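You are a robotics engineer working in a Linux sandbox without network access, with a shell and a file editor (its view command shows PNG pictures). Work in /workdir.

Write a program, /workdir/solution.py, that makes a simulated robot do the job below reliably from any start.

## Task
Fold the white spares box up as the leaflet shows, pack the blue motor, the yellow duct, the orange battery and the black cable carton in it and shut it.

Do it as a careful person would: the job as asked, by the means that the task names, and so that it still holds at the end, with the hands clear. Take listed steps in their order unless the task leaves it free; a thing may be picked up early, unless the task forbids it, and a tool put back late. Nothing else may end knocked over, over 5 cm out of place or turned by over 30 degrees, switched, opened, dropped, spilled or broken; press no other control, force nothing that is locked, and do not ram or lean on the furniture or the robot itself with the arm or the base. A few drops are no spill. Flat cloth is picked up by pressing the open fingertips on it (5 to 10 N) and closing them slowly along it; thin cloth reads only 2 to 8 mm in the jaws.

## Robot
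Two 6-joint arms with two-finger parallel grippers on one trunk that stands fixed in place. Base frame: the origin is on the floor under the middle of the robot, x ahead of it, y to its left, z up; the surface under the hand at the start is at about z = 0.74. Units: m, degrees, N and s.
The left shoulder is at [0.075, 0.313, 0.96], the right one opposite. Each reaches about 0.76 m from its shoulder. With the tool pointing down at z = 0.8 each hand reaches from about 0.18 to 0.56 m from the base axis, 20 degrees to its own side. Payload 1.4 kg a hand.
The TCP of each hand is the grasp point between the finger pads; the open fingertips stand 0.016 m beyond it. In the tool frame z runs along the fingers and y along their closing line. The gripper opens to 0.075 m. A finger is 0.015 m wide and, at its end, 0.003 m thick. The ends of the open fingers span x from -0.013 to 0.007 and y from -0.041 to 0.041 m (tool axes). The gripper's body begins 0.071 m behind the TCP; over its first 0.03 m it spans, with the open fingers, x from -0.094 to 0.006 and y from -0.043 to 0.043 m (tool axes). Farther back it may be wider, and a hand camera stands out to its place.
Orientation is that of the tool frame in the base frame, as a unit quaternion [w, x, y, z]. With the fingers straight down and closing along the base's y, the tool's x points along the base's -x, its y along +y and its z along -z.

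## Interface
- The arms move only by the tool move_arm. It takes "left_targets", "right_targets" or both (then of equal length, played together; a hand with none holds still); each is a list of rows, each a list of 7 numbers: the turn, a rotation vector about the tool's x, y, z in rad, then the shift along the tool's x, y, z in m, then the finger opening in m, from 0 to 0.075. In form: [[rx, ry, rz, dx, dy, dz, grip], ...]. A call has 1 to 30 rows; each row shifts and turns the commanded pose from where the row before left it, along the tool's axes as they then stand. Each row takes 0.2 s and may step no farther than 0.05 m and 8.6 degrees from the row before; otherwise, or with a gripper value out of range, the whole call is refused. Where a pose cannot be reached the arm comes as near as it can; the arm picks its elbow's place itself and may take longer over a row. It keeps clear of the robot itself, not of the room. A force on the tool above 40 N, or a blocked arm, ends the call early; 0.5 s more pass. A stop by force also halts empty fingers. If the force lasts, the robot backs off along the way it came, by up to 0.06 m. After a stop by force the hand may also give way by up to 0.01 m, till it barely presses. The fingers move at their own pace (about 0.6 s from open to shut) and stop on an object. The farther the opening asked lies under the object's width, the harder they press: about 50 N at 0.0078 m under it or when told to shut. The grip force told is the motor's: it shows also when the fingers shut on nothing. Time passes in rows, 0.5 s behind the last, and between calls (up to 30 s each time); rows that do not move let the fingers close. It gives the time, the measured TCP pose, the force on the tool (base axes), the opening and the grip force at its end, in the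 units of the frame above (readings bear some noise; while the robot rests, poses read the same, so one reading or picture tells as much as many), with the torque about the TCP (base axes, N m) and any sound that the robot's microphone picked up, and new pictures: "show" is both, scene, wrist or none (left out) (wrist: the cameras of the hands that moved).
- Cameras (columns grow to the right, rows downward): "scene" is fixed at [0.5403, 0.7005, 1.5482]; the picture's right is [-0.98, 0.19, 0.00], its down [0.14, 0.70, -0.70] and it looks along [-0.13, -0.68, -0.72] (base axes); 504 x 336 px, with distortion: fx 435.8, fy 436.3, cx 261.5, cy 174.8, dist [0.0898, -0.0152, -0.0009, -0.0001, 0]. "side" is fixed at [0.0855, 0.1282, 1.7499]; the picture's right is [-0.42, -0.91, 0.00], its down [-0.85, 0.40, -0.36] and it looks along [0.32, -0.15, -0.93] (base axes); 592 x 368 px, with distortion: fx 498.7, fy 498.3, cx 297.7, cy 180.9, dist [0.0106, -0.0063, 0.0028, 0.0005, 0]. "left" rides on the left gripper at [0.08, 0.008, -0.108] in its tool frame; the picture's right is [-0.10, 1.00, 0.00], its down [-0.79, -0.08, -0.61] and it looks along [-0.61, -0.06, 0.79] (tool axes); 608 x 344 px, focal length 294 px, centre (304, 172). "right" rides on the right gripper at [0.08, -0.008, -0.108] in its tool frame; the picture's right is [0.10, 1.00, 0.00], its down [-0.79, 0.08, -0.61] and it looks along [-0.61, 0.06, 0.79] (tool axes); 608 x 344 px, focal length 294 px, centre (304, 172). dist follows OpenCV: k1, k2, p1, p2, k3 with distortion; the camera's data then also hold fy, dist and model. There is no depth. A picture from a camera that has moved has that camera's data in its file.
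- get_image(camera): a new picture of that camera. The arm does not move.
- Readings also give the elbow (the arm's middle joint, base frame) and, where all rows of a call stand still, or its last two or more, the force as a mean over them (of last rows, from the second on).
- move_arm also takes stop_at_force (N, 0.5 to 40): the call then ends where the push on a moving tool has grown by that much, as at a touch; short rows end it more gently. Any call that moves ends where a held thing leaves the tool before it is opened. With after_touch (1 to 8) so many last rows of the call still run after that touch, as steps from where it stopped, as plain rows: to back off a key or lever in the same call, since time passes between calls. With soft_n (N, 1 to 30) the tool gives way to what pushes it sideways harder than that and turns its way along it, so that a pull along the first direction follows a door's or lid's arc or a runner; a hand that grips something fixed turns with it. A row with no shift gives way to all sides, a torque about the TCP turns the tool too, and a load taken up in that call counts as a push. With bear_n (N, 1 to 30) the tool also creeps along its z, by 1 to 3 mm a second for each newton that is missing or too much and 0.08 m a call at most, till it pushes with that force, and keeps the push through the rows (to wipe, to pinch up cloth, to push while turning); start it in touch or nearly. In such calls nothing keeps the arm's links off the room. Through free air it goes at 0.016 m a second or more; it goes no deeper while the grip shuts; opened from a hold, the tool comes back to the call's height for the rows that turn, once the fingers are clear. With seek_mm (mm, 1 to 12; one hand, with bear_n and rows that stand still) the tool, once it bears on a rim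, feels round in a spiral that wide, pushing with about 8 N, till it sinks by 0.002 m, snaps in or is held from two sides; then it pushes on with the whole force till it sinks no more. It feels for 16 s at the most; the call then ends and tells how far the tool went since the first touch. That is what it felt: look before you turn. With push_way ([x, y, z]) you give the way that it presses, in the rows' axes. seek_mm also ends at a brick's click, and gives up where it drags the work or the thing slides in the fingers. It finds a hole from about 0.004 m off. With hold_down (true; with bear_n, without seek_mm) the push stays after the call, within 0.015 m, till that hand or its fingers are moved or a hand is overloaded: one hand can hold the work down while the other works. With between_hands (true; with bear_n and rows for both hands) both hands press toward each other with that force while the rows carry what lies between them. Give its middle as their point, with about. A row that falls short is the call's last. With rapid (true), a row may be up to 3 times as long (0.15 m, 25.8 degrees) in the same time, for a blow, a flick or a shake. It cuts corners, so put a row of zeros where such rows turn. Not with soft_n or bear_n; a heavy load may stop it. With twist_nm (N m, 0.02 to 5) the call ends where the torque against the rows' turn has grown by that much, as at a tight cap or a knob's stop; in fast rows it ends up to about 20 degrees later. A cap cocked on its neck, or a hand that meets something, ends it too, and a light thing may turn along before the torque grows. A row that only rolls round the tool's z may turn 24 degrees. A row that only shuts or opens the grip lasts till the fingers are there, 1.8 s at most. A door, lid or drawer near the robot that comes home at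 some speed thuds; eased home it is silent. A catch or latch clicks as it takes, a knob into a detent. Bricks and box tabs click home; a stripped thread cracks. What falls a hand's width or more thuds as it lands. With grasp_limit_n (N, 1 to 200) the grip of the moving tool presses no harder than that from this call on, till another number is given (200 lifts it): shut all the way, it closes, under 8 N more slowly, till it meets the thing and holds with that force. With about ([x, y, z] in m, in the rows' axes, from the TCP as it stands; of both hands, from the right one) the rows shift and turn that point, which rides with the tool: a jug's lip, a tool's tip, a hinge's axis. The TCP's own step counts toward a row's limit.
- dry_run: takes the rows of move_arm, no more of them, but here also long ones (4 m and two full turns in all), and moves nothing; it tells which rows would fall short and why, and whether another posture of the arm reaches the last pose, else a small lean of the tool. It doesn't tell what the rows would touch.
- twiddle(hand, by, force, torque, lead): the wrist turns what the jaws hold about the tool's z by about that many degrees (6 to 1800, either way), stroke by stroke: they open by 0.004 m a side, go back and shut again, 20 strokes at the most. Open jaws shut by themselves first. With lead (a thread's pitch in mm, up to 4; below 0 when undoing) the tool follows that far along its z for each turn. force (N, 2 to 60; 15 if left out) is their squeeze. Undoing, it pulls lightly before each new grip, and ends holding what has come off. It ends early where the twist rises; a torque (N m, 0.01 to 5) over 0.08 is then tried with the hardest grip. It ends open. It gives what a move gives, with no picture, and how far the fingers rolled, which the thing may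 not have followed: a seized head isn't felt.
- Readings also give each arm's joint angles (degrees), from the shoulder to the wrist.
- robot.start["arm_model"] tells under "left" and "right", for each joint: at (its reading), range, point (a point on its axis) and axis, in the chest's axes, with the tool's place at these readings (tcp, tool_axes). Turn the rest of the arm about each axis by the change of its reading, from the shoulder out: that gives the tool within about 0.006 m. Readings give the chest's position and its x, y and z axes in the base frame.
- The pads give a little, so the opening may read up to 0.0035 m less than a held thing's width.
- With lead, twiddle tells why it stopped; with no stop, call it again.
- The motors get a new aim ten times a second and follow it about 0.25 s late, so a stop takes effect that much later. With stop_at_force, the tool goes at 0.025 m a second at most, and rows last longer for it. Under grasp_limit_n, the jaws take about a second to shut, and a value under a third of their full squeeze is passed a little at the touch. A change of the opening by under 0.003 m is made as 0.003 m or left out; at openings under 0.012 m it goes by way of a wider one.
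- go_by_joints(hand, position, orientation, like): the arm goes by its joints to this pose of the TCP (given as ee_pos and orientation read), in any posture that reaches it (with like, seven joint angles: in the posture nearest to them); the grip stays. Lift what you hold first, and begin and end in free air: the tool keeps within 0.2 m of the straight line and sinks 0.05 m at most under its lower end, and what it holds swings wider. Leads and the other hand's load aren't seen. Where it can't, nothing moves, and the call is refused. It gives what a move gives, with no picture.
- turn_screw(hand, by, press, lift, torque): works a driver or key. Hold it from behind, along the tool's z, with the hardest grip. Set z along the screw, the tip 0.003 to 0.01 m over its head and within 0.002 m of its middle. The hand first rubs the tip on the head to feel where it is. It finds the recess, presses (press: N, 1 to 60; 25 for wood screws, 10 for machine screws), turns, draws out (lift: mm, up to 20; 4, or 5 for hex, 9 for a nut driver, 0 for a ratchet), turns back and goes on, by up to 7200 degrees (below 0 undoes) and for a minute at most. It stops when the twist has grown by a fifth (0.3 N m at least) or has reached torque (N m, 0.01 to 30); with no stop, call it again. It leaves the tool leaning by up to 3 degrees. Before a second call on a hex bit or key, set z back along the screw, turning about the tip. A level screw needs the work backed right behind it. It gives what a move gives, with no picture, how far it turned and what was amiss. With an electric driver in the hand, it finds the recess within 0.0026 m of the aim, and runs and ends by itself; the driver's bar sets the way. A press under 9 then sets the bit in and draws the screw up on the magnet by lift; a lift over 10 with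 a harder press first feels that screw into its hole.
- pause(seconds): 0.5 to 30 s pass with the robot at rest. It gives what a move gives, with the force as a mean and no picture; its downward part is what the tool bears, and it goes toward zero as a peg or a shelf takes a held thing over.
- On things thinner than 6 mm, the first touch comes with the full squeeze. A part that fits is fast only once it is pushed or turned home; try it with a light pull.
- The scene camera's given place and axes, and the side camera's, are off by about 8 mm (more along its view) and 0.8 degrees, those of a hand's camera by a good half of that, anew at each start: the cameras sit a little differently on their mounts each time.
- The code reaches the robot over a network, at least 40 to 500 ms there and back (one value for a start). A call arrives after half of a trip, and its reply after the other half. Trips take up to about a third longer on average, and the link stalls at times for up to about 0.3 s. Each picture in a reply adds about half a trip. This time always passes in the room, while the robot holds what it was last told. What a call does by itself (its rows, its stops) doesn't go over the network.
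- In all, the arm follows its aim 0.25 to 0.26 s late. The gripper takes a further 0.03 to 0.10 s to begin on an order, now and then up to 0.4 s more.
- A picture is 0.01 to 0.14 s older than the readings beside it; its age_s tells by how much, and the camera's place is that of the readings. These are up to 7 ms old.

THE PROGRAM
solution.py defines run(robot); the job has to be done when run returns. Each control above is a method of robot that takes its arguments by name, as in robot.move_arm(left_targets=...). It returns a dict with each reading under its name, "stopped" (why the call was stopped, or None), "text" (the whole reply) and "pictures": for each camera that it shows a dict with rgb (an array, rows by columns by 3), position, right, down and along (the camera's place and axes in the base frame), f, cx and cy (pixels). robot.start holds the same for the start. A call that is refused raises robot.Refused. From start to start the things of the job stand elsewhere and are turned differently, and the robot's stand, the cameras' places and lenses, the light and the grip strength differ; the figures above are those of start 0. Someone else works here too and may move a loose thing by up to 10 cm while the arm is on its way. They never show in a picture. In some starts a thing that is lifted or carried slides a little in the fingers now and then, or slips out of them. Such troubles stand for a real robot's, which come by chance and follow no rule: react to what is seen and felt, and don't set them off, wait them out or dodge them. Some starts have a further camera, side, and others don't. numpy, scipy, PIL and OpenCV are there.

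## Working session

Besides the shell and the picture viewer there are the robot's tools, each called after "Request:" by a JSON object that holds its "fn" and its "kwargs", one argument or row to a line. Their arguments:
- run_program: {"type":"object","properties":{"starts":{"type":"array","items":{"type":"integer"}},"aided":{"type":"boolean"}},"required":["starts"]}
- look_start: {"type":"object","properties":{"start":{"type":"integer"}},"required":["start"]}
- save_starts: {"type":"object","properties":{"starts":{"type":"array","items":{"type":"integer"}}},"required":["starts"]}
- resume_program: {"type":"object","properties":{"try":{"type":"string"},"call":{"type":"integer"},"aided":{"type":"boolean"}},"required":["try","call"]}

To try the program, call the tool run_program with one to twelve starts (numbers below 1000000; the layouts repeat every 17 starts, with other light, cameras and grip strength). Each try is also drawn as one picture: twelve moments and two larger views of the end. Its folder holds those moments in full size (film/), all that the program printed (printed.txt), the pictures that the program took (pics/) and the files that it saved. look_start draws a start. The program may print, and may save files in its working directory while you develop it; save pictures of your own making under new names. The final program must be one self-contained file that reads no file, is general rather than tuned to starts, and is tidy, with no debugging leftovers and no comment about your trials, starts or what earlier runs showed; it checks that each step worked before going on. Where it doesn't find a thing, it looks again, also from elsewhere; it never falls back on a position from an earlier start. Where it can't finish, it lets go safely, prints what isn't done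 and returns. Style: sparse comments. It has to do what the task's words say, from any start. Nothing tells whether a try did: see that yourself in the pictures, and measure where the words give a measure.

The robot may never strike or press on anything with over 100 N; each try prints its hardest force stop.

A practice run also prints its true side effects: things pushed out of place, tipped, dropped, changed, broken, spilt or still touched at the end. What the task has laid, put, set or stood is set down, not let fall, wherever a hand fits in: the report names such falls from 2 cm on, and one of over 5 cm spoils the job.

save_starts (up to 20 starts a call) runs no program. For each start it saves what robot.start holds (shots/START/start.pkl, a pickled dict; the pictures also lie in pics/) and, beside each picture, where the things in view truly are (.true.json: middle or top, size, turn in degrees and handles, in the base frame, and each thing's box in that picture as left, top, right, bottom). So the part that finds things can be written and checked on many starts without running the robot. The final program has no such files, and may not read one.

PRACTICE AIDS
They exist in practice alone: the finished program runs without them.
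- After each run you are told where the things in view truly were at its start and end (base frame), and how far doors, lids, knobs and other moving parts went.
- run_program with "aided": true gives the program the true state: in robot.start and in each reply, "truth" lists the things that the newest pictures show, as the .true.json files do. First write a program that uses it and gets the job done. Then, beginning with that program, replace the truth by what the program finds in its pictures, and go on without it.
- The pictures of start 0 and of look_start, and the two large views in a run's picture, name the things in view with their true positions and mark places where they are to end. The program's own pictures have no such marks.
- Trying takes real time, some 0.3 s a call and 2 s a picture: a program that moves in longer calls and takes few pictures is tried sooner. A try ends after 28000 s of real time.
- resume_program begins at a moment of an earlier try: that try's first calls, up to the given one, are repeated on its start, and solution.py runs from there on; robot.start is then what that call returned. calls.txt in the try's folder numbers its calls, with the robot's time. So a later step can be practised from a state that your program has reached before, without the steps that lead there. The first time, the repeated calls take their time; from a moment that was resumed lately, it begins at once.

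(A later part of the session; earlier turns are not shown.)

```bash
cd /workdir && sed -n 281,530p src/g_skills.py
```

```text
    first = min(47 * sin(now) - 18, 24) if now < 60 else 24
    also(way(first, 24, 36, 55))
    close_in(rig, hand, way(first, 24, 36, 25))
    rig.move({hand: [way(first, 24), way(25, 24), way(25, 0), way(24, -6, 26.5), way(24, -20, 26.5)]}, 70)
    rig.move({hand: [way(8, -20, 9)]}, 30)
    rig.pause(2)
    NOTE(rig, 'crimp', hand.gap)
    rig.move({hand: [way(24, -20, 26), way(24, -4, 26), way(25, 8), way(25, 8, 36, 55)]}, 50)
    rig.box = rig.box.bent({name: 93})


def fold_ears(rig, side, lean):
    far = rig.box.hinge(opposite(side))
    holder, hold = rig.facing(far), fingers(far, 20, at(far, (0, -42, 1.5)))
    hand = rig.other(holder)

    def go(way):
        if holder.goal.force.any():
            return rig.travel({hand: way})
        approach(rig, {hand: way, holder: up(hold, 65)})
        press(rig, {holder: hold}, 22)

    rig.doubt = [side, *ears(side)]
    for name, skill in zip(sorted(ears(side), key=lambda name: rig.box.hinge(name)[0, 3]), (partial(turn_ear, lean=lean), crimp_ear)):
        if rig.box.angles[name] < 85:
            skill(rig, hand, name, go)
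    lift(rig, holder)
    look(rig)


# wall's angle, curl of its top, place on the inner wall, slant, gap, push across, push inward, finger's thickness
ROLL = [(20, 5, 27, 35, 0, 1.5, 1.5, 3), (40, 15, 27, 35, 0, 2.5, 1, 3), (65, 15, 28, 32, 10, 2.8, 0.5, 3), (85, 15, 30, 30, 30, 3, 0, 3),
        (92, 30, 30, 28, 44, 5, 0, 3), (90, 55, 30, 28, 44, 7, 0, 3), (90, 80, 30, 25, 42, 7.5, 1, 1.5), (90, 105, 30, 12, 38, 7, 5, 0),
        (90, 125, 30, 0, 34, 6, 9, 0)]
ROLLED = dict(zip(FRONT, (89.4, 82, 97))) | dict.fromkeys(SIDES + FRONT_EARS, 90)


def roll_front(rig):
    """One finger raises the front wall and curls its end over, the other ends outside it; then both squeeze it home."""
    box, hand, holder = rig.box, rig.right, rig.left
    crease, back = box.hinge('front wall'), box.hinge('back wall')
    hold = fingers(back, 35, at(back, (-25, -44, 3)))

    def way(wall, curl, out, slant, gap, across=0, inward=0, thickness=3, height=-1.5):
        top = np.interp(curl, [0, 26, 103], [0, 13, 90])
        inner = box.bent(dict(zip(FRONT, (wall, top, curl - top)))).crease('inner wall')
        return fingers(crease, slant, at(inner, (0, out, height)), gap, across * inner[:3, 2] - inward * crease[:3, 1], -gap / 2 - thickness)

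    def astride(gap, height, down):
        return fingers(crease, 0, at(crease, (0, 1.5, height - 1.5)), gap, -down * Z, gap / 2)._replace(torque=0 * Z)

    approach(rig, {hand: up(way(0, 0, 54, 35, 0), 65), holder: up(hold, 65)})
    rig.doubt = FRONT + BACK_EARS
    press(rig, {holder: hold}, 24)
    close_in(rig, hand, way(0, 0, 54, 35, 0, height=12))
    rig.move({hand: [way(0, 0, 50, 35, 0, height=6), way(0, 0, 30, 35, 0, 0, 1, height=6)]}, 50)
    NOTE(rig, 'scoop', felt(hand, crease))
    work(rig, hand, [way(*key) for key in ROLL], 60)
    NOTE(rig, 'curl', felt(hand, crease), hand.gap)
    rig.move({hand: [astride(29, 14, 10)]}, 40)
    for down in (10, 14, 18):
        rig.move({hand: [astride(29, 4, down)]}, 40)
        NOTE(rig, 'down', felt(hand, crease))
        if felt(hand, crease)[2] < 6.5:
            break
    rig.move({hand: [astride(29, 4, 3)]}, 100)
    rig.move({hand: [astride(9, 4, 3)._replace(grip=0)]}, 30)
    rig.squeeze(hand, 0)
    NOTE(rig, 'squeezed', felt(hand, crease), hand.gap)
    if 6 < hand.gap < 14 or rig.rehearsing:
        latch(rig, hand)
    rig.squeeze(hand, 24 if rig.box.angles['front wall'] > 80 else 60)
    lift(rig, hand, height=75)
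    lift(rig, holder)


def latch(rig, hand):
    """A light grip drags the inner wall down till its tabs click into their slots."""
    seat, rig.heard = rig.box.pose @ tool((0, -55.5, 6)), 'click' * rig.rehearsing
    for grip in (15, 19, 12):
        rig.squeeze(hand, 20)
        rig.move({hand: [up(seat, 13, 20)]}, 60)
        rig.squeeze(hand, 0, grip)
        NOTE(rig, 'light', felt(hand, rig.box.pose), hand.gap)
        for down in (14, 21, 28):
            rig.move({hand: [Way(seat, 0, -down * Z)]}, 40)
            NOTE(rig, 'latch', felt(hand, rig.box.pose), hand.gap)
            if 'click' in rig.heard or felt(hand, seat)[2] > -1:
                break
        rig.move({hand: [Way(seat, 0, -3 * Z)]}, 100)
        if 'click' in rig.heard:
            rig.box, rig.doubt, rig.fixed = rig.box.bent(ROLLED), BACK_EARS, ROLLED
            return
    rig.box = rig.box.bent(dict(zip(FRONT, (45, 40, 45))))


def fold_front(rig):
    if rig.box.angles['front wall'] < 7:
        rig.do(tip_box, tips('front wall'))
        look(rig)
        rig.expect(rig.box.angles['front wall'] >= 7, 'the front wall still lies flat')
    rig.do(roll_front)
    look(rig)


def tuck_ears(rig):
    """Pushes back ears in that have crept out over the back wall's crease, where they would jam it."""
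    hand, crease = rig.left, rig.box.hinge('back wall')
    for name in BACK_EARS:
        if rig.box.angles[name] < 87:
            x = -70 if 'left' in name else 60
            outside, inside = (fingers(crease, 25, at(crease, (x, y, 18)), 0, force * crease[:3, 1]) for y, force in ((26, 0), (-24, -2)))
            rig.travel({hand: up(outside, 55)}) if rig.right.goal.grip == 0 and rig.right.goal.pose[2, 3] < TABLE + 30 else hold_front(rig, up(outside, 55))
            rig.doubt = BACK_EARS
            close_in(rig, hand, up(outside, 25))
            rig.move({hand: [outside, inside, outside, up(outside, 55)]}, 70)
            rig.box = rig.box.bent({name: 92})
    release(rig, rig.right)
    look(rig)


def raise_lid(rig):
    """One hand lifts the box so that the other gets under the flap and swings the lid up."""
    if not bent(87, *BACK_EARS)(rig):
        return tuck_ears(rig)
    hand, holder, crease = rig.left, rig.right, rig.box.hinge('back wall')

    def way(angle, out, slant=40, across=0, inward=0, height=-1.5):
        lid = crease @ turn(X, angle)
        return fingers(crease, slant, at(lid, (0, out, height)), 0, lid[:3, :3] @ (0, -inward, across), -3)._replace(torque=0 * Z)

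    grip = hold_front(rig, up(way(0, 200), 65))
    rig.doubt = TOP + BACK_EARS
    rig.move({holder: [up(grip, 28)]}, 100)
    close_in(rig, hand, way(0, 200, height=8))
    rig.move({hand: [way(0, 172, height=8), way(8, 172, 40, 0, 1)]}, 60)
    rig.move({holder: [up(grip, 5)]}, 100)
    rig.move({holder: [Way(grip, 0, -10 * Z)]}, 30)
    rig.move({hand: [way(a, 170 - 0.15 * max(a - 60, 0), 40 - 0.3 * max(a - 80, 0), 1.5, np.interp(a, [20, 60], [1, 0]))
                     for a in range(10, 111, 10)]}, 120)
    rig.pause(2)
    rig.move({hand: [way(a, 170) for a in (100, 80, 60, 50)] + [way(48, 215)]}, 160)
    rig.box = rig.box.bent({'back wall': 45, 'lid': 11})
    release(rig, holder)
    look(rig)


def fold_wing(rig, name, slant):
    box, hand = rig.box, rig.left
    sense = 1 if 'left' in name else -1

    def way(angle, gap=0, torque=0, back=0):
        wing = box.bent({name: angle}).crease(name)
        grip = wing @ frame(np.array([[0, 0, -sense], [-1, 0, 0], [0, sense, 0]]), (25 * sense, 27, 0)) @ turn(Y, slant)
        return Way(grip @ shift(0, 0, -back), gap, 0 * Z, torque * wing[:3, 0])

    now = box.angles[name]
    start = next((a for a in np.arange(now, now + 28, 2) if min(hand.slack(way(a, 0, 0, back)) for back in (0, 50)) > 5), now + 28)
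    rig.need(hand.slack(way(158)) / 5, 'the left hand cannot turn so far')
    grip = hold_front(rig, way(start, 50, 0, 50))
    rig.doubt = [*TOP, name]
    rig.move({rig.right: [Way(grip, 0, -10 * Z)]}, 60)
    close_in(rig, hand, way(start, 50, 0, 25))
    rig.move({hand: [way(start, 50), way(start, 8)]}, 80)
    rig.squeeze(hand, 0)
    rig.expect(0.8 < hand.gap < 5, f'the fingers missed the {name}')
    rig.move({hand: [way(a, 0, moment(name, a) * (1 + 0.05 * max(a - 140, 0)))
                     for a in (30, 45, 60, 80, 100, 120, 140, 150, 158) if a > start]}, 100)
    NOTE(rig, 'wing', hand.gap)
    rig.pause(3)
    rig.move({hand: [way(a, 0, 1.8 * (a - 86)) for a in (135, 112, 90)] + [way(90, 16), way(90, 16, 0, 50)]}, 100)
    rig.box = box.bent({name: 90})
    release(rig, rig.right)
    look(rig)


def fold_flap(rig, lean):
    box, hand = rig.box, rig.left

    def way(angle, gap=0, torque=0, back=0):
        give = np.interp(angle, [0, 70], [0, 10])
        flap = box.bent({'flap': angle} | {name: box.angles[name] - give for name in TOP[:2]}).crease('flap')
        grip = flap @ frame(np.array([[-1, 0, 0], [0, 0, -1], [0, -1, 0]]), (0, 14, 0)) @ turn(Y, -lean)
        return Way(grip @ shift(0, 0, -back), gap, 0 * Z, torque * flap[:3, 0])

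    start = box.angles['flap']
    grip = hold_front(rig, way(start, 50, 0, 50))
    rig.doubt = TOP + WINGS
    rig.move({rig.right: [Way(grip, 0, -10 * Z)]}, 60)
    close_in(rig, hand, way(start, 50, 0, 30))
    rig.move({hand: [way(start, 50), way(start, 8)]}, 80)
    rig.squeeze(hand, 0)
    rig.expect(0.8 < hand.gap < 5, 'the fingers missed the flap')
    rig.move({hand: [way(a, 0, moment('flap', a)) for a in (20, 40, 60, 80, 100, 112) if a > start]}, 100)
    rig.move({hand: [way(a, 0, 4 * (a - 56)) for a in (94, 76, 58)] + [way(58, 40), way(58, 40, 0, 50)]}, 100)
    rig.box = box.bent({'back wall': 34, 'lid': 8, 'flap': 52})
    release(rig, rig.right)
    look(rig)


def shut_lid(rig):
    """The left hand brings the lid over and presses it down; the right bends the flap in and guides it behind the front wall."""
    box, hand, guide = rig.box, rig.left, rig.right
    back, front = box.hinge('back wall'), box.hinge('front wall')

    def on_lid(wall, angle, out, gap, slant, push=0, inward=0, off=0):
        lid = box.bent({'back wall': wall, 'lid': angle}).crease('lid')
        top = fingers(back, slant, at(lid, (0, out, -1.5 - off)), gap, push * lid[:3, 2], -gap / 2)
        rear = fingers(back, slant, 0 * Z, gap, -inward * back[:3, 1], gap / 2)
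        return top._replace(force=top.force + rear.force, torque=top.torque + rear.torque)

    def astride(ajar, push, inward=0, loose=0):
        lid = box.bent({'back wall': 90, 'lid': 90 - ajar}).crease('lid')
        span = (2 + loose, 30.5) - at(inv(back) @ lid, (0, 64, -1.5))[1:]
        return on_lid(90, 90 - ajar, 64, np.linalg.norm(span), -heading(span), push, inward)

    def funnel(out, height, slant=35, inward=0, down=0):
        force = -inward * front[:3, 1] - down * Z
        return fingers(front, slant, at(front, (0, out, height - 1.5)), 14.5, force, 7.25)._replace(torque=0 * Z)

    wall, angle = box.angles['back wall'], box.angles['lid']
    entry = on_lid(wall, angle, 130, 0, 40, off=25)
    approach(rig, {hand: up(entry, 30), guide: up(funnel(27, 25, 45), 50)})
    rig.doubt = TOP
    rig.move({hand: [entry, on_lid(wall, angle, 92, 0, 40, off=15)], guide: [funnel(27, 25, 45), funnel(15, 25, 45)]}, 120)
    rig.box = box.bent({'back wall': 90, 'lid': 90, 'flap': 90})
    rig.move({hand: [on_lid(wall + (90 - wall) * t, angle + (26 - angle) * t, 92 - 8 * t, 20 * t, 40, 1.5 * t) for t in (0.35, 0.7, 1)]
                    + [on_lid(90, 38, 70, 50, 42, 2.5)]}, 100)
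    rig.move({hand: [astride(42, 3.5, 0, 6), astride(32, 3.5, 0, 5), astride(24, 3, 0, 2)]}, 80)
    NOTE(rig, 'over', felt(hand, back, -hand.gap / 2))
    rig.move({guide: [funnel(46, 25, 45), funnel(46, 42)], hand: [astride(24, 3), astride(26, 2)]}, 120)
    rig.settle(guide)
    for out, force in ((26, 2), (14, 6), (2, 12)):
        rig.move({guide: [funnel(out, 42, 35, force, -0.4 * force)], hand: [astride(24, 3 + 0.3 * force, 0.7 * force)]}, 40)
        NOTE(rig, 'tuck', felt(hand, back, -hand.gap / 2), felt(guide, front, 7.25))
    rig.move({guide: [funnel(2, 36, 35, 11, 2)], hand: [astride(24, 6, 8)]}, 40)
    for ajar, push in ((18, 12), (14, 18), (10, 24), (8, 30)):
        rig.move({hand: [astride(ajar, push, 8)]}, 40)
        NOTE(rig, 'push', felt(hand, back, -hand.gap / 2), felt(guide, front, 7.25))
        if felt(hand, back, -hand.gap / 2)[2] < 56.5:
            break
    rig.move({guide: [funnel(2, 36)], hand: [astride(10, 8)]}, 80)
    rig.move({guide: [Way(guide.goal.pose @ shift(0, 0, -40))], hand: [astride(8, 8)]}, 80)
    rig.move({hand: [astride(0, 10)]}, 40)
    NOTE(rig, 'home', felt(hand, back, -hand.gap / 2))
    rig.move({hand: [astride(0, 0, 0, 5), up(astride(0, 0, 0, 8), 70)]}, 80)
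    look(rig)
```

```bash
cd /workdir && cat src/h_job.py dev/dbg.py dev/cheat.py dev/sum.py
```

```text
# ---- carrying the parts ----

def sight(rig, hand, name):
    if rig.rehearsing:
        return rig.parts[name]
    rig.pause(0.5)
    part = find_part(rig, [rig.view(camera) for camera in (*rig.eyes, hand.name)], name)
    rig.parts[name] = part or seek(rig, name)
    rig.expect(part, f'the {name} is not where it was')
    return part


def fit_in(rig, hand):
    """Rehearses whether the fingers and their load fit between the box's walls and what is packed."""
    if rig.rehearsing:
        balls = np.vstack([*hand.body()[:2], np.c_[at(hand.pose(), hand.load[:, :3]), hand.load[:, 3]]])
        balls = balls[balls[:, 2] > TABLE + 12]
        things = [rig.box, *(Part(name, rig.box.pose @ pose) for name, pose in rig.packed.items())]
        rig.need(0.3 + min((thing.distance(balls[:, :3]) - balls[:, 3]).min() for thing in things) / 5, 'the fingers would not fit')


def pick(rig, name, hand, yaw, lean):
    was = rig.parts[name]
    width = was.size[1]
    grip = tool(at(was.pose, 7 * Z), yaw, lean)
    rig.travel({hand: up(grip @ shift(0, 0, -35), 35, min(width + 36, 75)), rig.other(hand): wide(rig.other(hand))})
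    part = sight(rig, hand, name)
    moved = where(part.pose) - where(was.pose)
    rig.expect(np.hypot(*moved[:2]) < 15 and (part.round or abs(wrap(moved[2], 180)) < 12), f'the {name} has moved')
    grip = shift(*moved[:2], 0) @ grip
    rig.held = name
    close_in(rig, hand, up(grip, 30))
    rig.move({hand: [grip]}, 100)
    fit_in(rig, hand)
    rig.squeeze(hand, width - 7)
    rig.expect(-4.5 < hand.gap - width < 5, f'the fingers missed the {name}')
    points = Part(name, inv(tool(7 * Z, 0, lean))).points()
    hand.load = np.c_[points, np.zeros(len(points))]
    return grip


def boxed(rig, pose):
    return (np.abs(at(inv(rig.box.pose), pose[:3, 3])[:2]) < (95, 52)).all()


def put(rig, hand, name, end):
    """Carries a part low and sets it down; in the box, round ones are then drawn clear of where the wings come down."""
    inside = boxed(rig, end)
    lift(rig, hand, height=56 if inside or boxed(rig, hand.goal.pose) else 25)
    rig.travel({hand: up(end, 56 if inside else 25)})
    rig.settle(hand)
    rig.expect(hand.gap > hand.grip + 2, f'the {name} has slipped out')
    rig.move({hand: [up(end, 8)]}, 80)
    rig.move({hand: [Way(end, None, -1.5 * Z)]}, 30)
    NOTE(rig, 'down', (hand.pose() - end)[:3, 3], hand.gap)
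    rig.expect((hand.pose() - end)[2, 3] < 8, f'something is under the {name}')
    fit_in(rig, hand)
    if inside and rig.parts[name].round:
        rig.move({hand: [Way(shift(6 * unit((rig.box.pose - end)[:3, 3] * (1, 1, 0))) @ end, None, -0.5 * Z)]}, 30)
    rig.move({hand: [hand.goal._replace(grip=KINDS[name].size[1] + 9)]}, 30)
    hand.load = np.zeros((0, 4))
    lift(rig, hand)


def carry(rig, name, hand, yaw, lean, target):
    start = pick(rig, name, hand, yaw, lean)
    try:
        put(rig, hand, name, target @ tool(7 * Z, 0, lean))
    except Trouble:
        if len(hand.load) and hand.gap > hand.grip + 2 and not rig.rehearsing:
            put(rig, hand, name, start)
        raise
    rig.parts[name], rig.held = Part(name, target), None


def takes(rig, name, leans):
    """Hands and angles with which a part can be picked up; the jaws turn a bar that lies askew between them."""
    part = rig.parts[name]
    for lean in leans:
        for hand in sorted(rig.hands, key=lambda h: -h.side * part.pose[1, 3]):
            ahead = heading(part.pose[:3, 3] - hand.shoulder)
            along = ahead + wrap(where(part.pose)[2] - ahead, 180)
            yaws = ([ahead + a for a in (0, 25, -25, 50, -50, 80, -80)] if part.round else
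                    [a + b for b in (0, 15, -15, 30, -30) for a in (along, along + 180)])
            how = rig.choose(pick, [(name, hand, yaw, lean) for yaw in yaws])
            if how:
                yield how


def pack(rig, name):
    x, y, yaw = KINDS[name].berth
    ends, turns = ((x, -x), (0, 180, 20, -20, 160, 200)) if rig.parts[name].round else ((x,), (0, 180))
    berths = [rig.box.pose @ shift(x, y, CARD) @ turn(Z, yaw + more) for more in turns for x in ends]
    rig.do(carry, ((*take, berth) for take in takes(rig, name, (10, 0, 20)) for berth in berths))
    part = sight(rig, min(rig.hands, key=lambda h: abs(h.goal.pose[1, 3])), name)
    pose = inv(rig.box.pose) @ part.pose
    NOTE(rig, 'packed', where(pose))
    rig.expect(boxed(rig, part.pose), f'the {name} is not in the box')
    rig.packed[name] = pose
    del rig.parts[name]


def park(rig, name, balls):
    """Sets a part down on bare table, clear of the balls; tells whether it could."""
    part, clear = rig.parts[name], np.ones(GRID.shape[:2], np.uint8)
    for ball, square in zip(balls, (balls[:, 3] + 12) ** 2 - (balls[:, 2] - TABLE - part.size[2]).clip(0) ** 2):
        if square > 0:
            cv2.circle(clear, tuple(map(int, cell(ball)[::-1])), round(np.sqrt(square) / CELL), 0, -1)
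    spare = np.min([CELL * cv2.distanceTransform(clear, cv2.DIST_L2, 5), rig.room.apart - 15, apart_from(rig.box) - 10]
                   + [apart_from(other) - 20 for other in rig.parts.values() if other is not part], 0) - part.size[0] / 2
    free = rig.room.bare & rig.room.bears(FLOOR, 15 + part.size[0] / 2) & (spare > 5)

    def ways():
        for take in takes(rig, name, (10, 0, 20, 30, -20, 40, 48, -30)):
            hand, places = take[1], GRID[::4, ::4][free[::4, ::4]]
            reach = np.linalg.norm(places - hand.shoulder[:2], axis=1)
            cost = np.abs(reach - 340) + 0.6 * np.linalg.norm(places - part.pose[:2, 3], axis=1) - 4 * spare[cell(places)].clip(0, 20)
            for place in places[np.argsort(cost + 1e4 * (reach > 470))][:min(25, (reach <= 470).sum())]:
                yield *take, spot(*place, heading(place - hand.shoulder[:2]))

    how = rig.choose(carry, ways())
    if how:
        carry(rig, *how)
    return bool(how)


# ---- the job ----

TRIES = 12
Step = namedtuple('Step', 'what done skill homes')


def stations(rig, homes):
    """Places for the box about those that suit a step, the nearest first."""
    now = where(rig.box.pose)
    offsets = (np.array(list(np.ndindex(9, 5, 5))) - (4, 2, 2)) * (22, 28, 10)
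    places = np.vstack([home + offsets for home in homes])
    cost = np.linalg.norm(np.tile(offsets, (len(homes), 1)) * (1, 1, 2.5), axis=1)
    cost += 0.3 * np.linalg.norm(np.c_[places[:, :2] - now[:2], 2.5 * wrap(places[:, 2] - now[2])], axis=1)
    return [spot(*place) for place in places[np.argsort(cost)]]


def advance(rig, step):
    """Does a step where the box stands, or moves the box toward a place where it can be done."""
    def there(rig, station):
        stand(rig, station)
        step.skill(rig)

    yaw = where(rig.box.pose)[2]
    here = any(abs(wrap(home[2] - yaw)) < 32 for home in step.homes) and rig.rehearse(step.skill)[0]
    places = stations(rig, step.homes) if here < 0.35 else []
    for _ in range(4):
        how = rig.choose(there, [(place,) for place in places])
        if how is None or rig.rehearse(there, *how)[0] < here + 0.15:
            break
        move = mover(rig, *how)
        if move:
            NOTE(rig, 'move to', where(how[0]), move[0].__name__, move[1][1:])
            move[0](rig, *move[1])
            return look(rig)
        places = [place for place in places if np.abs(place - how[0])[:2, 3].max() > 25]
    if not here:
        raise Cramped(f'there is no room to {step.what}')
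    NOTE(rig, step.what, here)
    step.skill(rig)


def fold_in_thought(rig):
    rig.parts = {}
    for step in FOLDING[max(rig.stage - 1, 0):]:
        for _ in range(6):
            if step.homes and not step.done(rig):
                advance(rig, step)


def make_room(rig):
    """Parks the parts that would be in the way of the folding, or lie too far off to be packed."""
    balls = np.vstack([np.zeros((1, 4)), *rig.rehearse(fold_in_thought)[1]])
    awkward = [name for name, part in rig.parts.items()
               if (part.distance(balls[:, :3]) - balls[:, 3]).min() < 10 or not any(takes(rig, name, (10, 0, 20)))]
    NOTE(rig, 'awkward', awkward)
    for name in 2 * awkward:
        if name in awkward and park(rig, name, balls):
            NOTE(rig, 'parked', name, where(rig.parts[name].pose))
            awkward.remove(name)
    rig.tidy = True


def bent(least, *names):
    return lambda rig: min(rig.box.angles[name] for name in names) >= least


ACROSS, ALONG = [(392, 10, -90), (392, 10, 90)], [(390, -10, 0)]
FOLDING = [
    Step('make room', lambda rig: rig.tidy, make_room, None),
    Step('raise the sides', bent(88, *SIDES), fold_sides, ACROSS),
    *(Step(f'fold in the ears of the {side}', bent(85, *ears(side)), lambda rig, side=side: rig.do(fold_ears, [(side, 0), (side, 15), (side, 28)]),
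           ACROSS) for side in SIDES),
    Step('roll in the front wall', bent(80, 'front wall'), fold_front, ALONG),
    Step('raise the lid', bent(22, 'back wall'), raise_lid, ALONG),
    Step('fold the left wing', bent(85, WINGS[0]), lambda rig: rig.do(fold_wing, [(WINGS[0], a) for a in (24, 30, 18)]), [(436, -55, 0)]),
    Step('fold the right wing', bent(85, WINGS[1]), lambda rig: rig.do(fold_wing, [(WINGS[1], a) for a in (30, 24, 36)]), [(365, -30, 32)]),
    Step('fold the flap', bent(40, 'flap'), lambda rig: rig.do(fold_flap, [(35,), (25,), (45,)]), [(380, 0, -15)])]
JOB = [
    Step('find the box and the parts', lambda rig: len(rig.parts) == len(KINDS), survey, None),
    *FOLDING,
    *(Step(f'pack the {name}', lambda rig, name=name: name in rig.packed, partial(pack, name=name), [(385, 30, -75)]) for name in KINDS),
    Step('shut the lid', bent(82, 'back wall', 'lid'), shut_lid, [(380, 0, -3)])]


def let_go(rig):
    """Eases off, opens the fingers and draws both hands back."""
    for hand in sorted(rig.hands, key=lambda h: h.goal.force[2], reverse=True):
        pose, grip = hand.pose(), min(hand.gap + 14 * (hand.gap > hand.grip + 0.5), 75)
        back = pose @ shift(0, 0, -40)
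        for way in (Way(pose), Way(pose, grip), back, up(back, 40).pose):
            with suppress(Trouble):
                if pose[2, 3] < TABLE + 160:
                    rig.move({hand: [way if isinstance(way, Way) else hand.pose(hand.nearest(way))]}, 100)
        hand.load = np.zeros((0, 4))
    rig.held = None


def finish(rig, step):
    """Works at a step till it is seen to be done; tells whether it is."""
    trouble = None
    for _ in range(TRIES):
        try:
            if trouble and rig.stage:
                look(rig)
                if isinstance(trouble, Cramped):
                    make_room(rig)
            MARK(rig)
            if step.done(rig):
                return True
            trouble = None
            advance(rig, step) if step.homes else step.skill(rig)
        except Trouble as error:
            trouble = error
            print(f'Trying to {step.what}: {trouble}.')
            let_go(rig)
    return False


def run(robot):
    rig = RESUMED(robot)
    while rig.stage < len(JOB) and finish(rig, JOB[rig.stage]):
        rig.stage += 1
    with suppress(Trouble):
        rig.travel({hand: wide(hand) for hand in rig.hands})
    undone = [step.what for step in JOB[rig.stage:]]
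    print('Not done: ' + ', '.join(undone) + '.' if undone else 'The box is folded, packed and shut.')

import pickle, os, sys, glob, time as _time
np.set_printoptions(precision=1, suppress=True, linewidth=200)
PARTS_ = ['left side', 'right side', 'left front ear', 'right front ear', 'left back ear', 'right back ear', 'front wall', 'wall top', 'inner wall', 'back wall', 'lid', 'left lid wing', 'right lid wing', 'lid flap']
MINE = {p: p.replace('lid wing', 'wing').replace('lid flap', 'flap') for p in PARTS_}
SHORT = dict(zip(MINE.values(), 'LS RS LF RF LB RB FW WT IW BW LID LW RW FL'.split()))
TRUTH = {}; WHY = []; SCORES = {}; ROUGH = {}; STEPS = []; DBG = dict(calls=0, log=None, cheat=False)
def log(*a):
    if DBG['log'] is None: DBG['log'] = open('log.txt', 'w', buffering=1)
    print(*a, file=DBG['log'])
_print = print
def print(*a, file=None, **k):
    _print(*a, file=file, **k)
    if file is None: log('>>', *a)
def note(reply):
    for t in reply.get('truth') or []: TRUTH[t['name']] = dict(t, when=reply['time'])
def debug(rig):
    r = rig.reply; note(r)
    for line in r['text'].splitlines():
        if any(w in line for w in ('sound', 'heard', 'short by', 'thud')): log('  !', r['time'], line[:160])
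    if r['stopped']: log("  ! stopped", r['time'], r["stopped"][:120])
def angles():
    return {MINE[p]: TRUTH['white spares box ' + p]['now'] for p in PARTS_ if 'white spares box ' + p in TRUTH}
def true_box():
    b = TRUTH['white spares box']
    return Box(spot(b['centre'][0] * 1000, b['centre'][1] * 1000, b['yaw']), angles())
def pack_views(views):
    return [(v.name, v.picture, [(q, g) for h, q, g in v.arms]) for v in views]
def fmt(v):
    if isinstance(v, Hand): return v.name
    if isinstance(v, (tuple, list)): return '(' + ' '.join(map(fmt, v)) + ')'
    if isinstance(v, (float, np.floating)): return f'{v:.2f}' if abs(v) <= 1 else f'{v:.1f}'
    return str(v)
def NOTE(rig, label, *values):
    if not rig.rehearsing: log(' ', rig.reply['time'], label, *map(fmt, values))
def PRESSED(rig, presses):
    if not rig.rehearsing: NOTE(rig, 'pressed', *[h.touch() - w.pose[:3, 3] for h, w in presses.items()])
class _P(pickle.Pickler):
    def persistent_id(s, o):
        if o is DBG.get('robot'): return 'robot'
        if isinstance(o, type) and globals().get(o.__name__) is o and o.__name__ in ('Rig', 'Hand', 'Way', 'Box', 'Room', 'Part', 'View'): return o.__name__
class _U(pickle.Unpickler):
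    def persistent_load(s, k): return DBG.get('robot') if k == 'robot' else globals()[k]
def save(name, thing):
    with open(name, 'wb') as f: _P(f).dump(thing)
def load(name):
    with open(name, 'rb') as f: return _U(f).load()
def key(r): return '%07.1f_%d' % (r['time'], round(1e4 * sum(r['left_ee_pos']) + 3e4 * sum(r['right_ee_pos'])))
def SURVEY(rig, views):
    save('survey.pkl', dict(start=rig.robot.start, views=pack_views(views), truth=TRUTH))
def MARK(rig):
    if rig.stage:
        save(f'state_{key(rig.reply)}.pkl', (rig, TRUTH))
        if DBG.get('stage') != rig.stage: log('==', rig.reply['time'], 'stage', rig.stage, JOB[rig.stage].what, '| cpu', round(_time.process_time()))
        if rig.stage == 1 and 'white spares box' in TRUTH and DBG.get('stage') != 1:
            DBG['gauge'] = rig.gauge = rig.box.pose @ inv(true_box().pose)
            log('  box', where(rig.box.pose), 'off', where(rig.box.pose) - where(true_box().pose), 'near/right', rig.room.near, rig.room.right, SCORES)
            for n, p in rig.parts.items():
                if n in TRUTH: log('  ', n, where(p.pose), 'off', p.pose[:2, 3] - at(rig.gauge, 1000 * np.array(TRUTH[n]['centre']))[:2], 0 if p.round else round(wrap(where(p.pose)[2] - TRUTH[n]['yaw'], 180)))
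        DBG['stage'] = rig.stage
        if rig.stage >= DBG.get('stop', 99): raise SystemExit
def RESUMED(robot):
    DBG['robot'] = robot; note(robot.start)
    if robot.start['time'] > 0:
        rig, truth = load(min(sorted(glob.glob('/workdir/runs/*/state_*_*.pkl'))[::-1], key=lambda f: np.abs(np.array(f[:-4].split('_')[-2:], float) - np.array(key(robot.start).split('_'), float)) @ (20, 1))); TRUTH.update(truth); DBG['stage'] = -1; rig.fixed = getattr(rig, 'fixed', ROLLED if rig.stage > 5 else ())
    else:
        rig = Rig(robot); rig.reply = robot.start
    return rig
def LOOKED(rig, views, guess, box, share):
    t = rig.reply['time']
    for v in views: note(dict(truth=getattr(v, 'truth', None), time=t))
    rig.swept = []
    save('look_%07.1f.pkl' % t, (rig, pack_views(views), guess, box, TRUTH))
    text = f'  {t} look {where(box.pose)} share {share:.2f}'
    if 'white spares box' in TRUTH and hasattr(rig, 'gauge'):
        true = true_box(); true = true.moved(rig.gauge @ true.pose); a = angles()
        fresh = lambda n: any(TRUTH.get('white spares box ' + p, {}).get('when', -9) >= t - 0.1 for p in PARTS_ if MINE[p] == n)
        text += f' off {where(inv(true.pose) @ box.pose)} ' + ' '.join(f'{SHORT[n]} {box.angles[n]:.0f}/{a.get(n, np.nan):.0f}' + '?' * (not fresh(n)) for n in box.angles if n in rig.doubt or abs(box.angles[n] - a.get(n, 0)) > 3)
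        if DBG['cheat'] and (np.abs(where(inv(true.pose) @ box.pose)).max() > 4 or any(fresh(n) and abs(box.angles[n] - a[n]) > 4 for n in a)):
            box = (true if np.abs(where(inv(true.pose) @ box.pose)).max() > 4 else box).bent(box.angles | {n: a[n] for n in a if fresh(n)}); text += ' CHEAT'
    else:
        text += ' ' + ' '.join(f'{SHORT[n]} {box.angles[n]:.0f}' for n in box.angles if n in rig.doubt or abs(box.angles[n] - guess.angles[n]) > 3)
    log(text)
    return box
def PEEKED(rig, views):
    t = rig.reply['time']; rig.swept = []
    save('peek_%07.1f.pkl' % t, (rig, pack_views(views), rig.box, rig.box, TRUTH))
    if 'white spares box' in TRUTH and hasattr(rig, 'gauge'):
        off = where(inv(rig.gauge @ true_box().pose) @ rig.box.pose)
        if np.abs(off).max() > 4: log('  ', t, 'PEEK box off', off)
_view = Rig.view
def _view_with_truth(self, name, picture=None):
    if picture is None:
        r = self.robot.get_image(camera=name); note(dict(r, time=self.reply['time'])); picture = r['pictures'][name]
    return _view(self, name, picture)
Rig.view = _view_with_truth
_run = run
def run(robot):
    try: _run(robot)
    except SystemExit: print('debug stop')
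    except Exception:
        import traceback; log(traceback.format_exc()); raise
_debug, _send = debug, Rig.send
def debug(rig):
    _debug(rig)
    if DBG.get('trace'):
        a = angles(); b = TRUTH['white spares box']
        log('     ', rig.reply['time'], [round(1000 * v) for v in b['centre']], b['yaw'], b['tilt'], *[f'{SHORT[n]}={a[n]:.0f}' for n in NAMES if n in a and SHORT[n] in DBG['trace'].split() and TRUTH['white spares box ' + next(p for p in PARTS_ if MINE[p] == n)]['when'] == rig.reply['time']], *[h.push() for h in rig.hands if h.name in DBG['trace']])
def _split_send(self, steps, jolts=0, **options):
    n = DBG.get('split') or 10 ** 6
    for i in range(0, len(steps), n): _send(self, steps[i:i + n], jolts, **options)
Rig.send = _split_send
_MARK = MARK
def MARK(rig):
    _MARK(rig); DBG['marks'] = DBG.get('marks', 0) + 1
    if DBG['marks'] > DBG.get('most', 999): raise SystemExit
DBG.update(cheat=True)
import sys,glob,re
for d in sorted(glob.glob(f'/workdir/runs/{sys.argv[1]}_start*'), key=lambda d:int(d.split('start')[1])):
    try: L=open(d+'/log.txt').read().splitlines()
    except OSError: print(d,'no log'); continue
    st=[l for l in L if l.startswith('==')]
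    print(d.split('/')[-1],'| stages', ' '.join(l.split()[3]+'@'+l.split()[1].split('.')[0] for l in st), '|', L[-1][:60])
    last=None
    for l in L:
        if ('>> Trying' in l or '!' in l[:4] and 'click' not in l or 'PEEK' in l or 'Error' in l) and l!=last: print('     ',l[:150]); last=l
```

```bash
cd /workdir && for s in 0 1 3 4 6 15; do echo "#### $s"; awk '/stage 14/{f=1} f' runs/059_start$s/log.txt | cut -c1-170 | head -24; done
```

```text
#### 0
== 1000.2 stage 14 shut the lid | cpu 78
  1000.2 move to [380.   0.  -3.] swing (left front wall 1 15)
  1021.7 look [380.3  -0.3  -2.8] share 0.74 off [ 2.2 -0.8 -0. ] 
  1021.7 shut the lid 1
  1033.5 over [  0.2 -57.3  81.6]
  1038.3 tuck [  0.4 -62.5  82.2] [-3.8 14.8 45.4]
  1039.6 tuck [  0.3 -62.5  83. ] [-3.6 11.3 44.1]
  1041.1 tuck [ -0.1 -61.   84. ] [-4.5  9.6 45.2]
  1043.7 push [ -0.3 -61.4  82.1] [-3.  10.7 43. ]
  1045.5 push [ -0.3 -58.2  76.4] [-3.2 11.9 42.4]
  1047.3 push [ -1.4 -59.7  72.8] [-3.3 12.9 41.8]
  ! stopped 1048.7 stopped in row 2 (left hand): the force on the tool passed its limit at 40 N (the readings are from after the stop); the
  ! stopped 1051.6 stopped in row 11 (left hand): the force on the tool passed its limit at 41 N (the readings are from after the stop); th
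  ! stopped 1054.8 stopped in row 11 (left hand): the force on the tool passed its limit at 42 N (the readings are from after the stop); th
  ! stopped 1057.8 stopped in row 11 (left hand): the force on the tool passed its limit at 40 N (the readings are from after the stop); th
>> Trying to shut the lid: stopped in row 11 (left hand): the force on the tool passed its limit at 40 N (the readings are from after the stop); the commanded pose is now
  1069.1 look [368.4   4.1  -4.1] share 0.48 off [ 2.4 -2.5 -0.4] BW 47/51 LID 103/45 FL 105/44
  1069.1 shut the lid 1
  1085.1 over [  2.4 -91.4 148.8]
  1091.7 tuck [   2.5 -104.1  150. ] [-6.7 11.1 50.8]
  1093.5 tuck [  3.7 -95.4  79.6] [ -9.2 -12.8  57.8]
  1095.0 tuck [  3.6 -87.5  80. ] [ -9.8 -17.1  58.4]
  1097.6 push [  3.1 -90.7  71.2] [ -8.4 -16.1  44.8]
  1098.8 push [  2.8 -93.3  64.6] [ -8.8 -12.6  38.3]
#### 1
== 1008.9 stage 14 shut the lid | cpu 89
  1008.9 move to [380.   0.  -3.] swing (left front wall 1 15)
  1030.6 look [389.3  -2.3  -2.7] share 0.70 off [ 2.  -0.1  1. ] WT 82/76 IW 97/102
  1030.6 shut the lid 1
  1042.2 over [  3.5 -57.4  65.3]
  1046.2 tuck [  2.7 -54.2  63.6] [-2.7 22.8 43.3]
  1047.5 tuck [  2.1 -55.4  69.2] [-3.1 11.9 39.9]
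  1049.5 tuck [  2.6 -54.9  69.6] [-5.2  7.6 39.8]
  1052.6 push [  2.6 -57.9  69.1] [-4.2  6.6 33. ]
  1053.9 push [  2.2 -58.2  68.9] [-4.3  6.6 32.7]
  1055.2 push [  0.8 -57.9  65.3] [-4.5  6.5 32.5]
  ! stopped 1056.5 stopped in row 2 (left hand): the force on the tool passed its limit at 41 N (the readings are from after the stop); the
  ! 1059.3 left hand out of reach, approached as far as the arm can: row 11 (row 11: the arm would meet the other arm; short by 0.011 m and 3.0 degrees)
  ! stopped 1059.3 stopped in row 11 (left hand): the force on the tool passed its limit at 42 N (the readings are from after the stop); th
  ! 1062.2 left hand out of reach, approached as far as the arm can: row 11 (row 11: the arm would meet the other arm; short by 0.012 m and 3.0 degrees)
  ! stopped 1062.2 stopped in row 11 (left hand): the force on the tool passed its limit at 44 N (the readings are from after the stop); th
  ! 1065.1 left hand out of reach, approached as far as the arm can: row 11 (row 11: the arm would meet the other arm; short by 0.01 m and 2.0 degrees)
  ! stopped 1065.1 stopped in row 11 (left hand): the force on the tool passed its limit at 44 N (the readings are from after the stop); th
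>> Trying to shut the lid: stopped in row 11 (left hand): the force on the tool passed its limit at 44 N (the readings are from after the stop); the commanded pose is now
  1076.4 look [383.5 -26.9  -2.6] share 0.64 off [ 2.5 -2.8  0.1] BW 47/51 LID 43/38 FL -3/56
  1076.4 shut the lid 1
  1088.5 over [ 10.5 -74.1  89.9]
  1095.2 tuck [ 10.9 -73.7  87.4] [-7.1  7.  44.9]
  1096.5 tuck [ 10.3 -74.   87. ] [ -8.7 -17.7  57. ]
#### 3
== 947.8 stage 14 shut the lid | cpu 76
  947.8 move to [380.   0.  -3.] swing (left front wall 1 15)
  972.1 look [381.6   1.6  -3.1] share 0.69 off [ 0.6  0.2 -0.1] 
  972.1 shut the lid 1
  984.5 over [  0.3 -58.3  83.1]
  989.4 tuck [  0.6 -62.4  82.5] [-2.9 15.  43.6]
  990.7 tuck [  0.4 -62.5  83. ] [-3.5 13.8 45.7]
  992.2 tuck [  0.2 -60.8  84.7] [-3.4 12.3 45.6]
  994.9 push [  0.1 -60.8  83.5] [-2.7 13.8 44.4]
  996.7 push [  0.1 -62.5  79.8] [-3.4 17.7 36.8]
  998.0 push [ -1.1 -61.7  75.8] [-3.5 14.1 32.1]
  ! stopped 999.1 stopped in row 2 (left hand): the force on the tool passed its limit at 41 N (the readings are from after the stop); the
  ! stopped 1001.7 stopped in row 10 (left hand): the force on the tool passed its limit at 43 N (the readings are from after the stop); th
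  ! stopped 1004.6 stopped in row 11 (left hand): the force on the tool passed its limit at 42 N (the readings are from after the stop); th
  ! stopped 1007.5 stopped in row 12 (left hand): the force on the tool passed its limit at 43 N (the readings are from after the stop); th
>> Trying to shut the lid: stopped in row 12 (left hand): the force on the tool passed its limit at 43 N (the readings are from after the stop); the commanded pose is now
  1019.8 look [375.  -10.8  -2.6] share 0.68 off [ 1.  -0.1  0.3] WT 82/90 IW 97/89 BW 52/51 LID 38/38 FL 48/49
  1019.8 shut the lid 1
  1032.0 over [ 10.8 -70.9  91.9]
  1038.7 tuck [ 11.3 -68.9  88.6] [-5.3  6.  44.7]
  1040.0 tuck [ 10.6 -69.2  88.1] [ -7.3 -23.7  57.4]
  1042.1 tuck [ 11.  -76.7  89.4] [ -9.4 -29.   65.4]
  1044.7 push [ 11.4 -79.5  85.4] [ -8.8 -32.   50.6]
  1046.6 push [ 11.8 -81.2  81.5] [ -9.1 -30.   48.2]
#### 4
== 1265.7 stage 14 shut the lid | cpu 80
  1265.7 move to [380.   0.  -3.] swing (left front wall 1 15)
  1296.2 look [387.9   1.9  -3.3] share 0.68 off [ 0.9 -0.7  0.1] 
  1296.2 shut the lid 1
  1312.0 over [ -4.6 -63.5  65.5]
  1320.2 tuck [ -3.2 -56.4  63.6] [-3.6 26.7 40.7]
  1322.4 tuck [ -4.2 -59.6  68. ] [-2.8 12.4 37.2]
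  1324.8 tuck [ -4.7 -59.3  69. ] [-2.5  8.2 37.4]
  1329.0 push [ -4.4 -62.1  61.7] [-3.2  7.4 28.5]
  1330.5 push [ -4.4 -62.7  49.4] [-3.3  7.4 28.4]
  1335.0 home [ -8.6 -93.2  50.7]
  1341.2 look [377.9 -24.9  -2.3] share 0.65 off [ 0.2 -2.6  0.2] LB 92/89 WT 82/94 IW 97/85 BW 70/52 LID 23/52 FL 84/63
  1341.2 shut the lid 1
  1356.8 over [ -1.9 -63.5 119.2]
  1362.7 tuck [  4.3 -77.   93. ] [-5.  26.3 43.9]
  1364.2 tuck [  4.  -74.3  90.8] [-5.1 12.9 43.1]
  1366.0 tuck [ -0.8 -81.5  94.4] [ -0.6 -14.8  42. ]
  1369.1 push [ -0.8 -83.6  91.6] [ -0.9 -10.3  35.5]
  1371.2 push [ -1.3 -89.5  85.5] [-1.4 -1.2 28.4]
  1372.7 push [ -2.2 -91.6  79.4] [-1.4  3.5 24.2]
  1374.1 push [ -4.1 -91.4  75.4] [-1.6  4.1 23.4]
  1378.8 home [  2.1 -71.7  49.7]
  1385.5 look [375.2 -52.3  -2.3] share 0.72 off [ 0.6 -2.   0.1] WT 82/93 IW 97/86 BW 53/53 LID 53/53 FL 82/82
  1385.5 shut the lid 1
#### 6
== 907.8 stage 14 shut the lid | cpu 79
  907.8 move to [380.   0.  -3.] swing (left front wall 1 15)
  928.8 look [386.9   0.9  -3.1] share 0.59 off [-0.6 -0.   0.5] 
  928.8 shut the lid 1
  939.6 over [ -1.4 -63.1  63.7]
  943.1 tuck [ -0.4 -56.7  61.9] [-2.6 25.6 38.3]
  944.3 tuck [ -0.9 -58.   66.4] [-1.8 16.9 37. ]
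  945.8 tuck [ -1.4 -59.3  69.2] [-1.7  8.9 38.6]
  948.7 push [ -1.1 -59.4  66.8] [-1.3  8.8 34.1]
  ! stopped 950.1 stopped in row 3 (left hand): the force on the tool passed its limit at 40 N (the readings are from after the stop); the
  952.9 push [ -3.1 -62.5  48.2] [-1.1  8.8 33.9]
  957.2 home [ -2.7 -64.6  40.4]
  962.3 look [387.3  -4.6  -3.4] share 0.68 off [ 0.9 -0.4  0.1] LB 95/89 BW 87/87 LID 101/96 FL 70/83
>> The box is folded, packed and shut.
#### 15
== 1124.2 stage 14 shut the lid | cpu 87
  1124.2 move to [380.   0.  -3.] swing (left front wall 1 15)
  1150.6 look [386.2   1.9  -2.8] share 0.71 off [ 1.  -1.5  0.4] LID 11/7 FL 50/54
  1150.6 shut the lid 1
  1163.5 over [ -2.3 -59.   70.3]
  1168.6 tuck [ -2.9 -57.   67.4] [-0.7 20.6 44.8]
  1170.5 tuck [ -3.9 -57.8  71.4] [ 0.3 12.3 41.7]
  1172.6 tuck [ -4.4 -57.7  73. ] [ 1.   7.8 42.1]
  1176.5 push [ -4.6 -62.2  66.3] [ 0.8  5.5 29.2]
  1177.8 push [ -4.7 -61.9  47.2] [ 0.7  5.  29. ]
  1182.4 home [-10.3 -92.4  55.2]
  1188.0 look [378.7 -19.9  -1.4] share 0.70 off [ 2.5 -2.2  0.8] WT 82/90 IW 97/89 BW 52/52 LID 49/52 FL 59/60
  1188.0 shut the lid 1
  1201.1 over [ -1.  -62.4 116. ]
  1205.2 tuck [  3.8 -73.4  99.8] [ 0.9 26.3 43.6]
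  1206.6 tuck [  3.6 -74.9  92.1] [ 1.   9.6 47.3]
  1208.2 tuck [  2.  -72.5  95.7] [ 2.1 -1.7 40.1]
  1210.9 push [ -1.  -86.7  89.4] [  5.3 -12.1  31.6]
  1212.3 push [ -1.8 -90.6  84.3] [ 4.6 -5.7 26.3]
  1213.6 push [ -2.9 -93.3  81.5] [ 4.8 -3.3 25. ]
  1214.8 push [ -6.  -92.7  73.4] [ 4.7 -1.7 24.9]
  1220.0 home [ -2.9 -61.2  38.6]
  1225.8 look [374.1 -39.6  -0.6] share 0.77 off [ 2.  -3.   0.5] WT 82/89 IW 97/90 BW 84/87 LID 97/93 FL 60/86
>> The box is folded, packed and shut.
```

```bash
cd /workdir && ls runs/059_start0 | head -30
```

```text
calls.txt
film
film.png
log.txt
look_00172.6.pkl
look_00199.8.pkl
look_00203.8.pkl
look_00233.3.pkl
look_00237.1.pkl
look_00253.6.pkl
look_00280.0.pkl
look_00311.5.pkl
look_00340.2.pkl
look_00370.5.pkl
look_00399.9.pkl
look_00457.9.pkl
look_00513.1.pkl
look_00537.3.pkl
look_00571.2.pkl
look_00621.3.pkl
look_00659.0.pkl
look_00683.7.pkl
look_00725.9.pkl
look_00748.2.pkl
look_00788.4.pkl
look_00813.4.pkl
look_00848.2.pkl
look_00874.3.pkl
look_00917.0.pkl
look_01021.7.pkl
```

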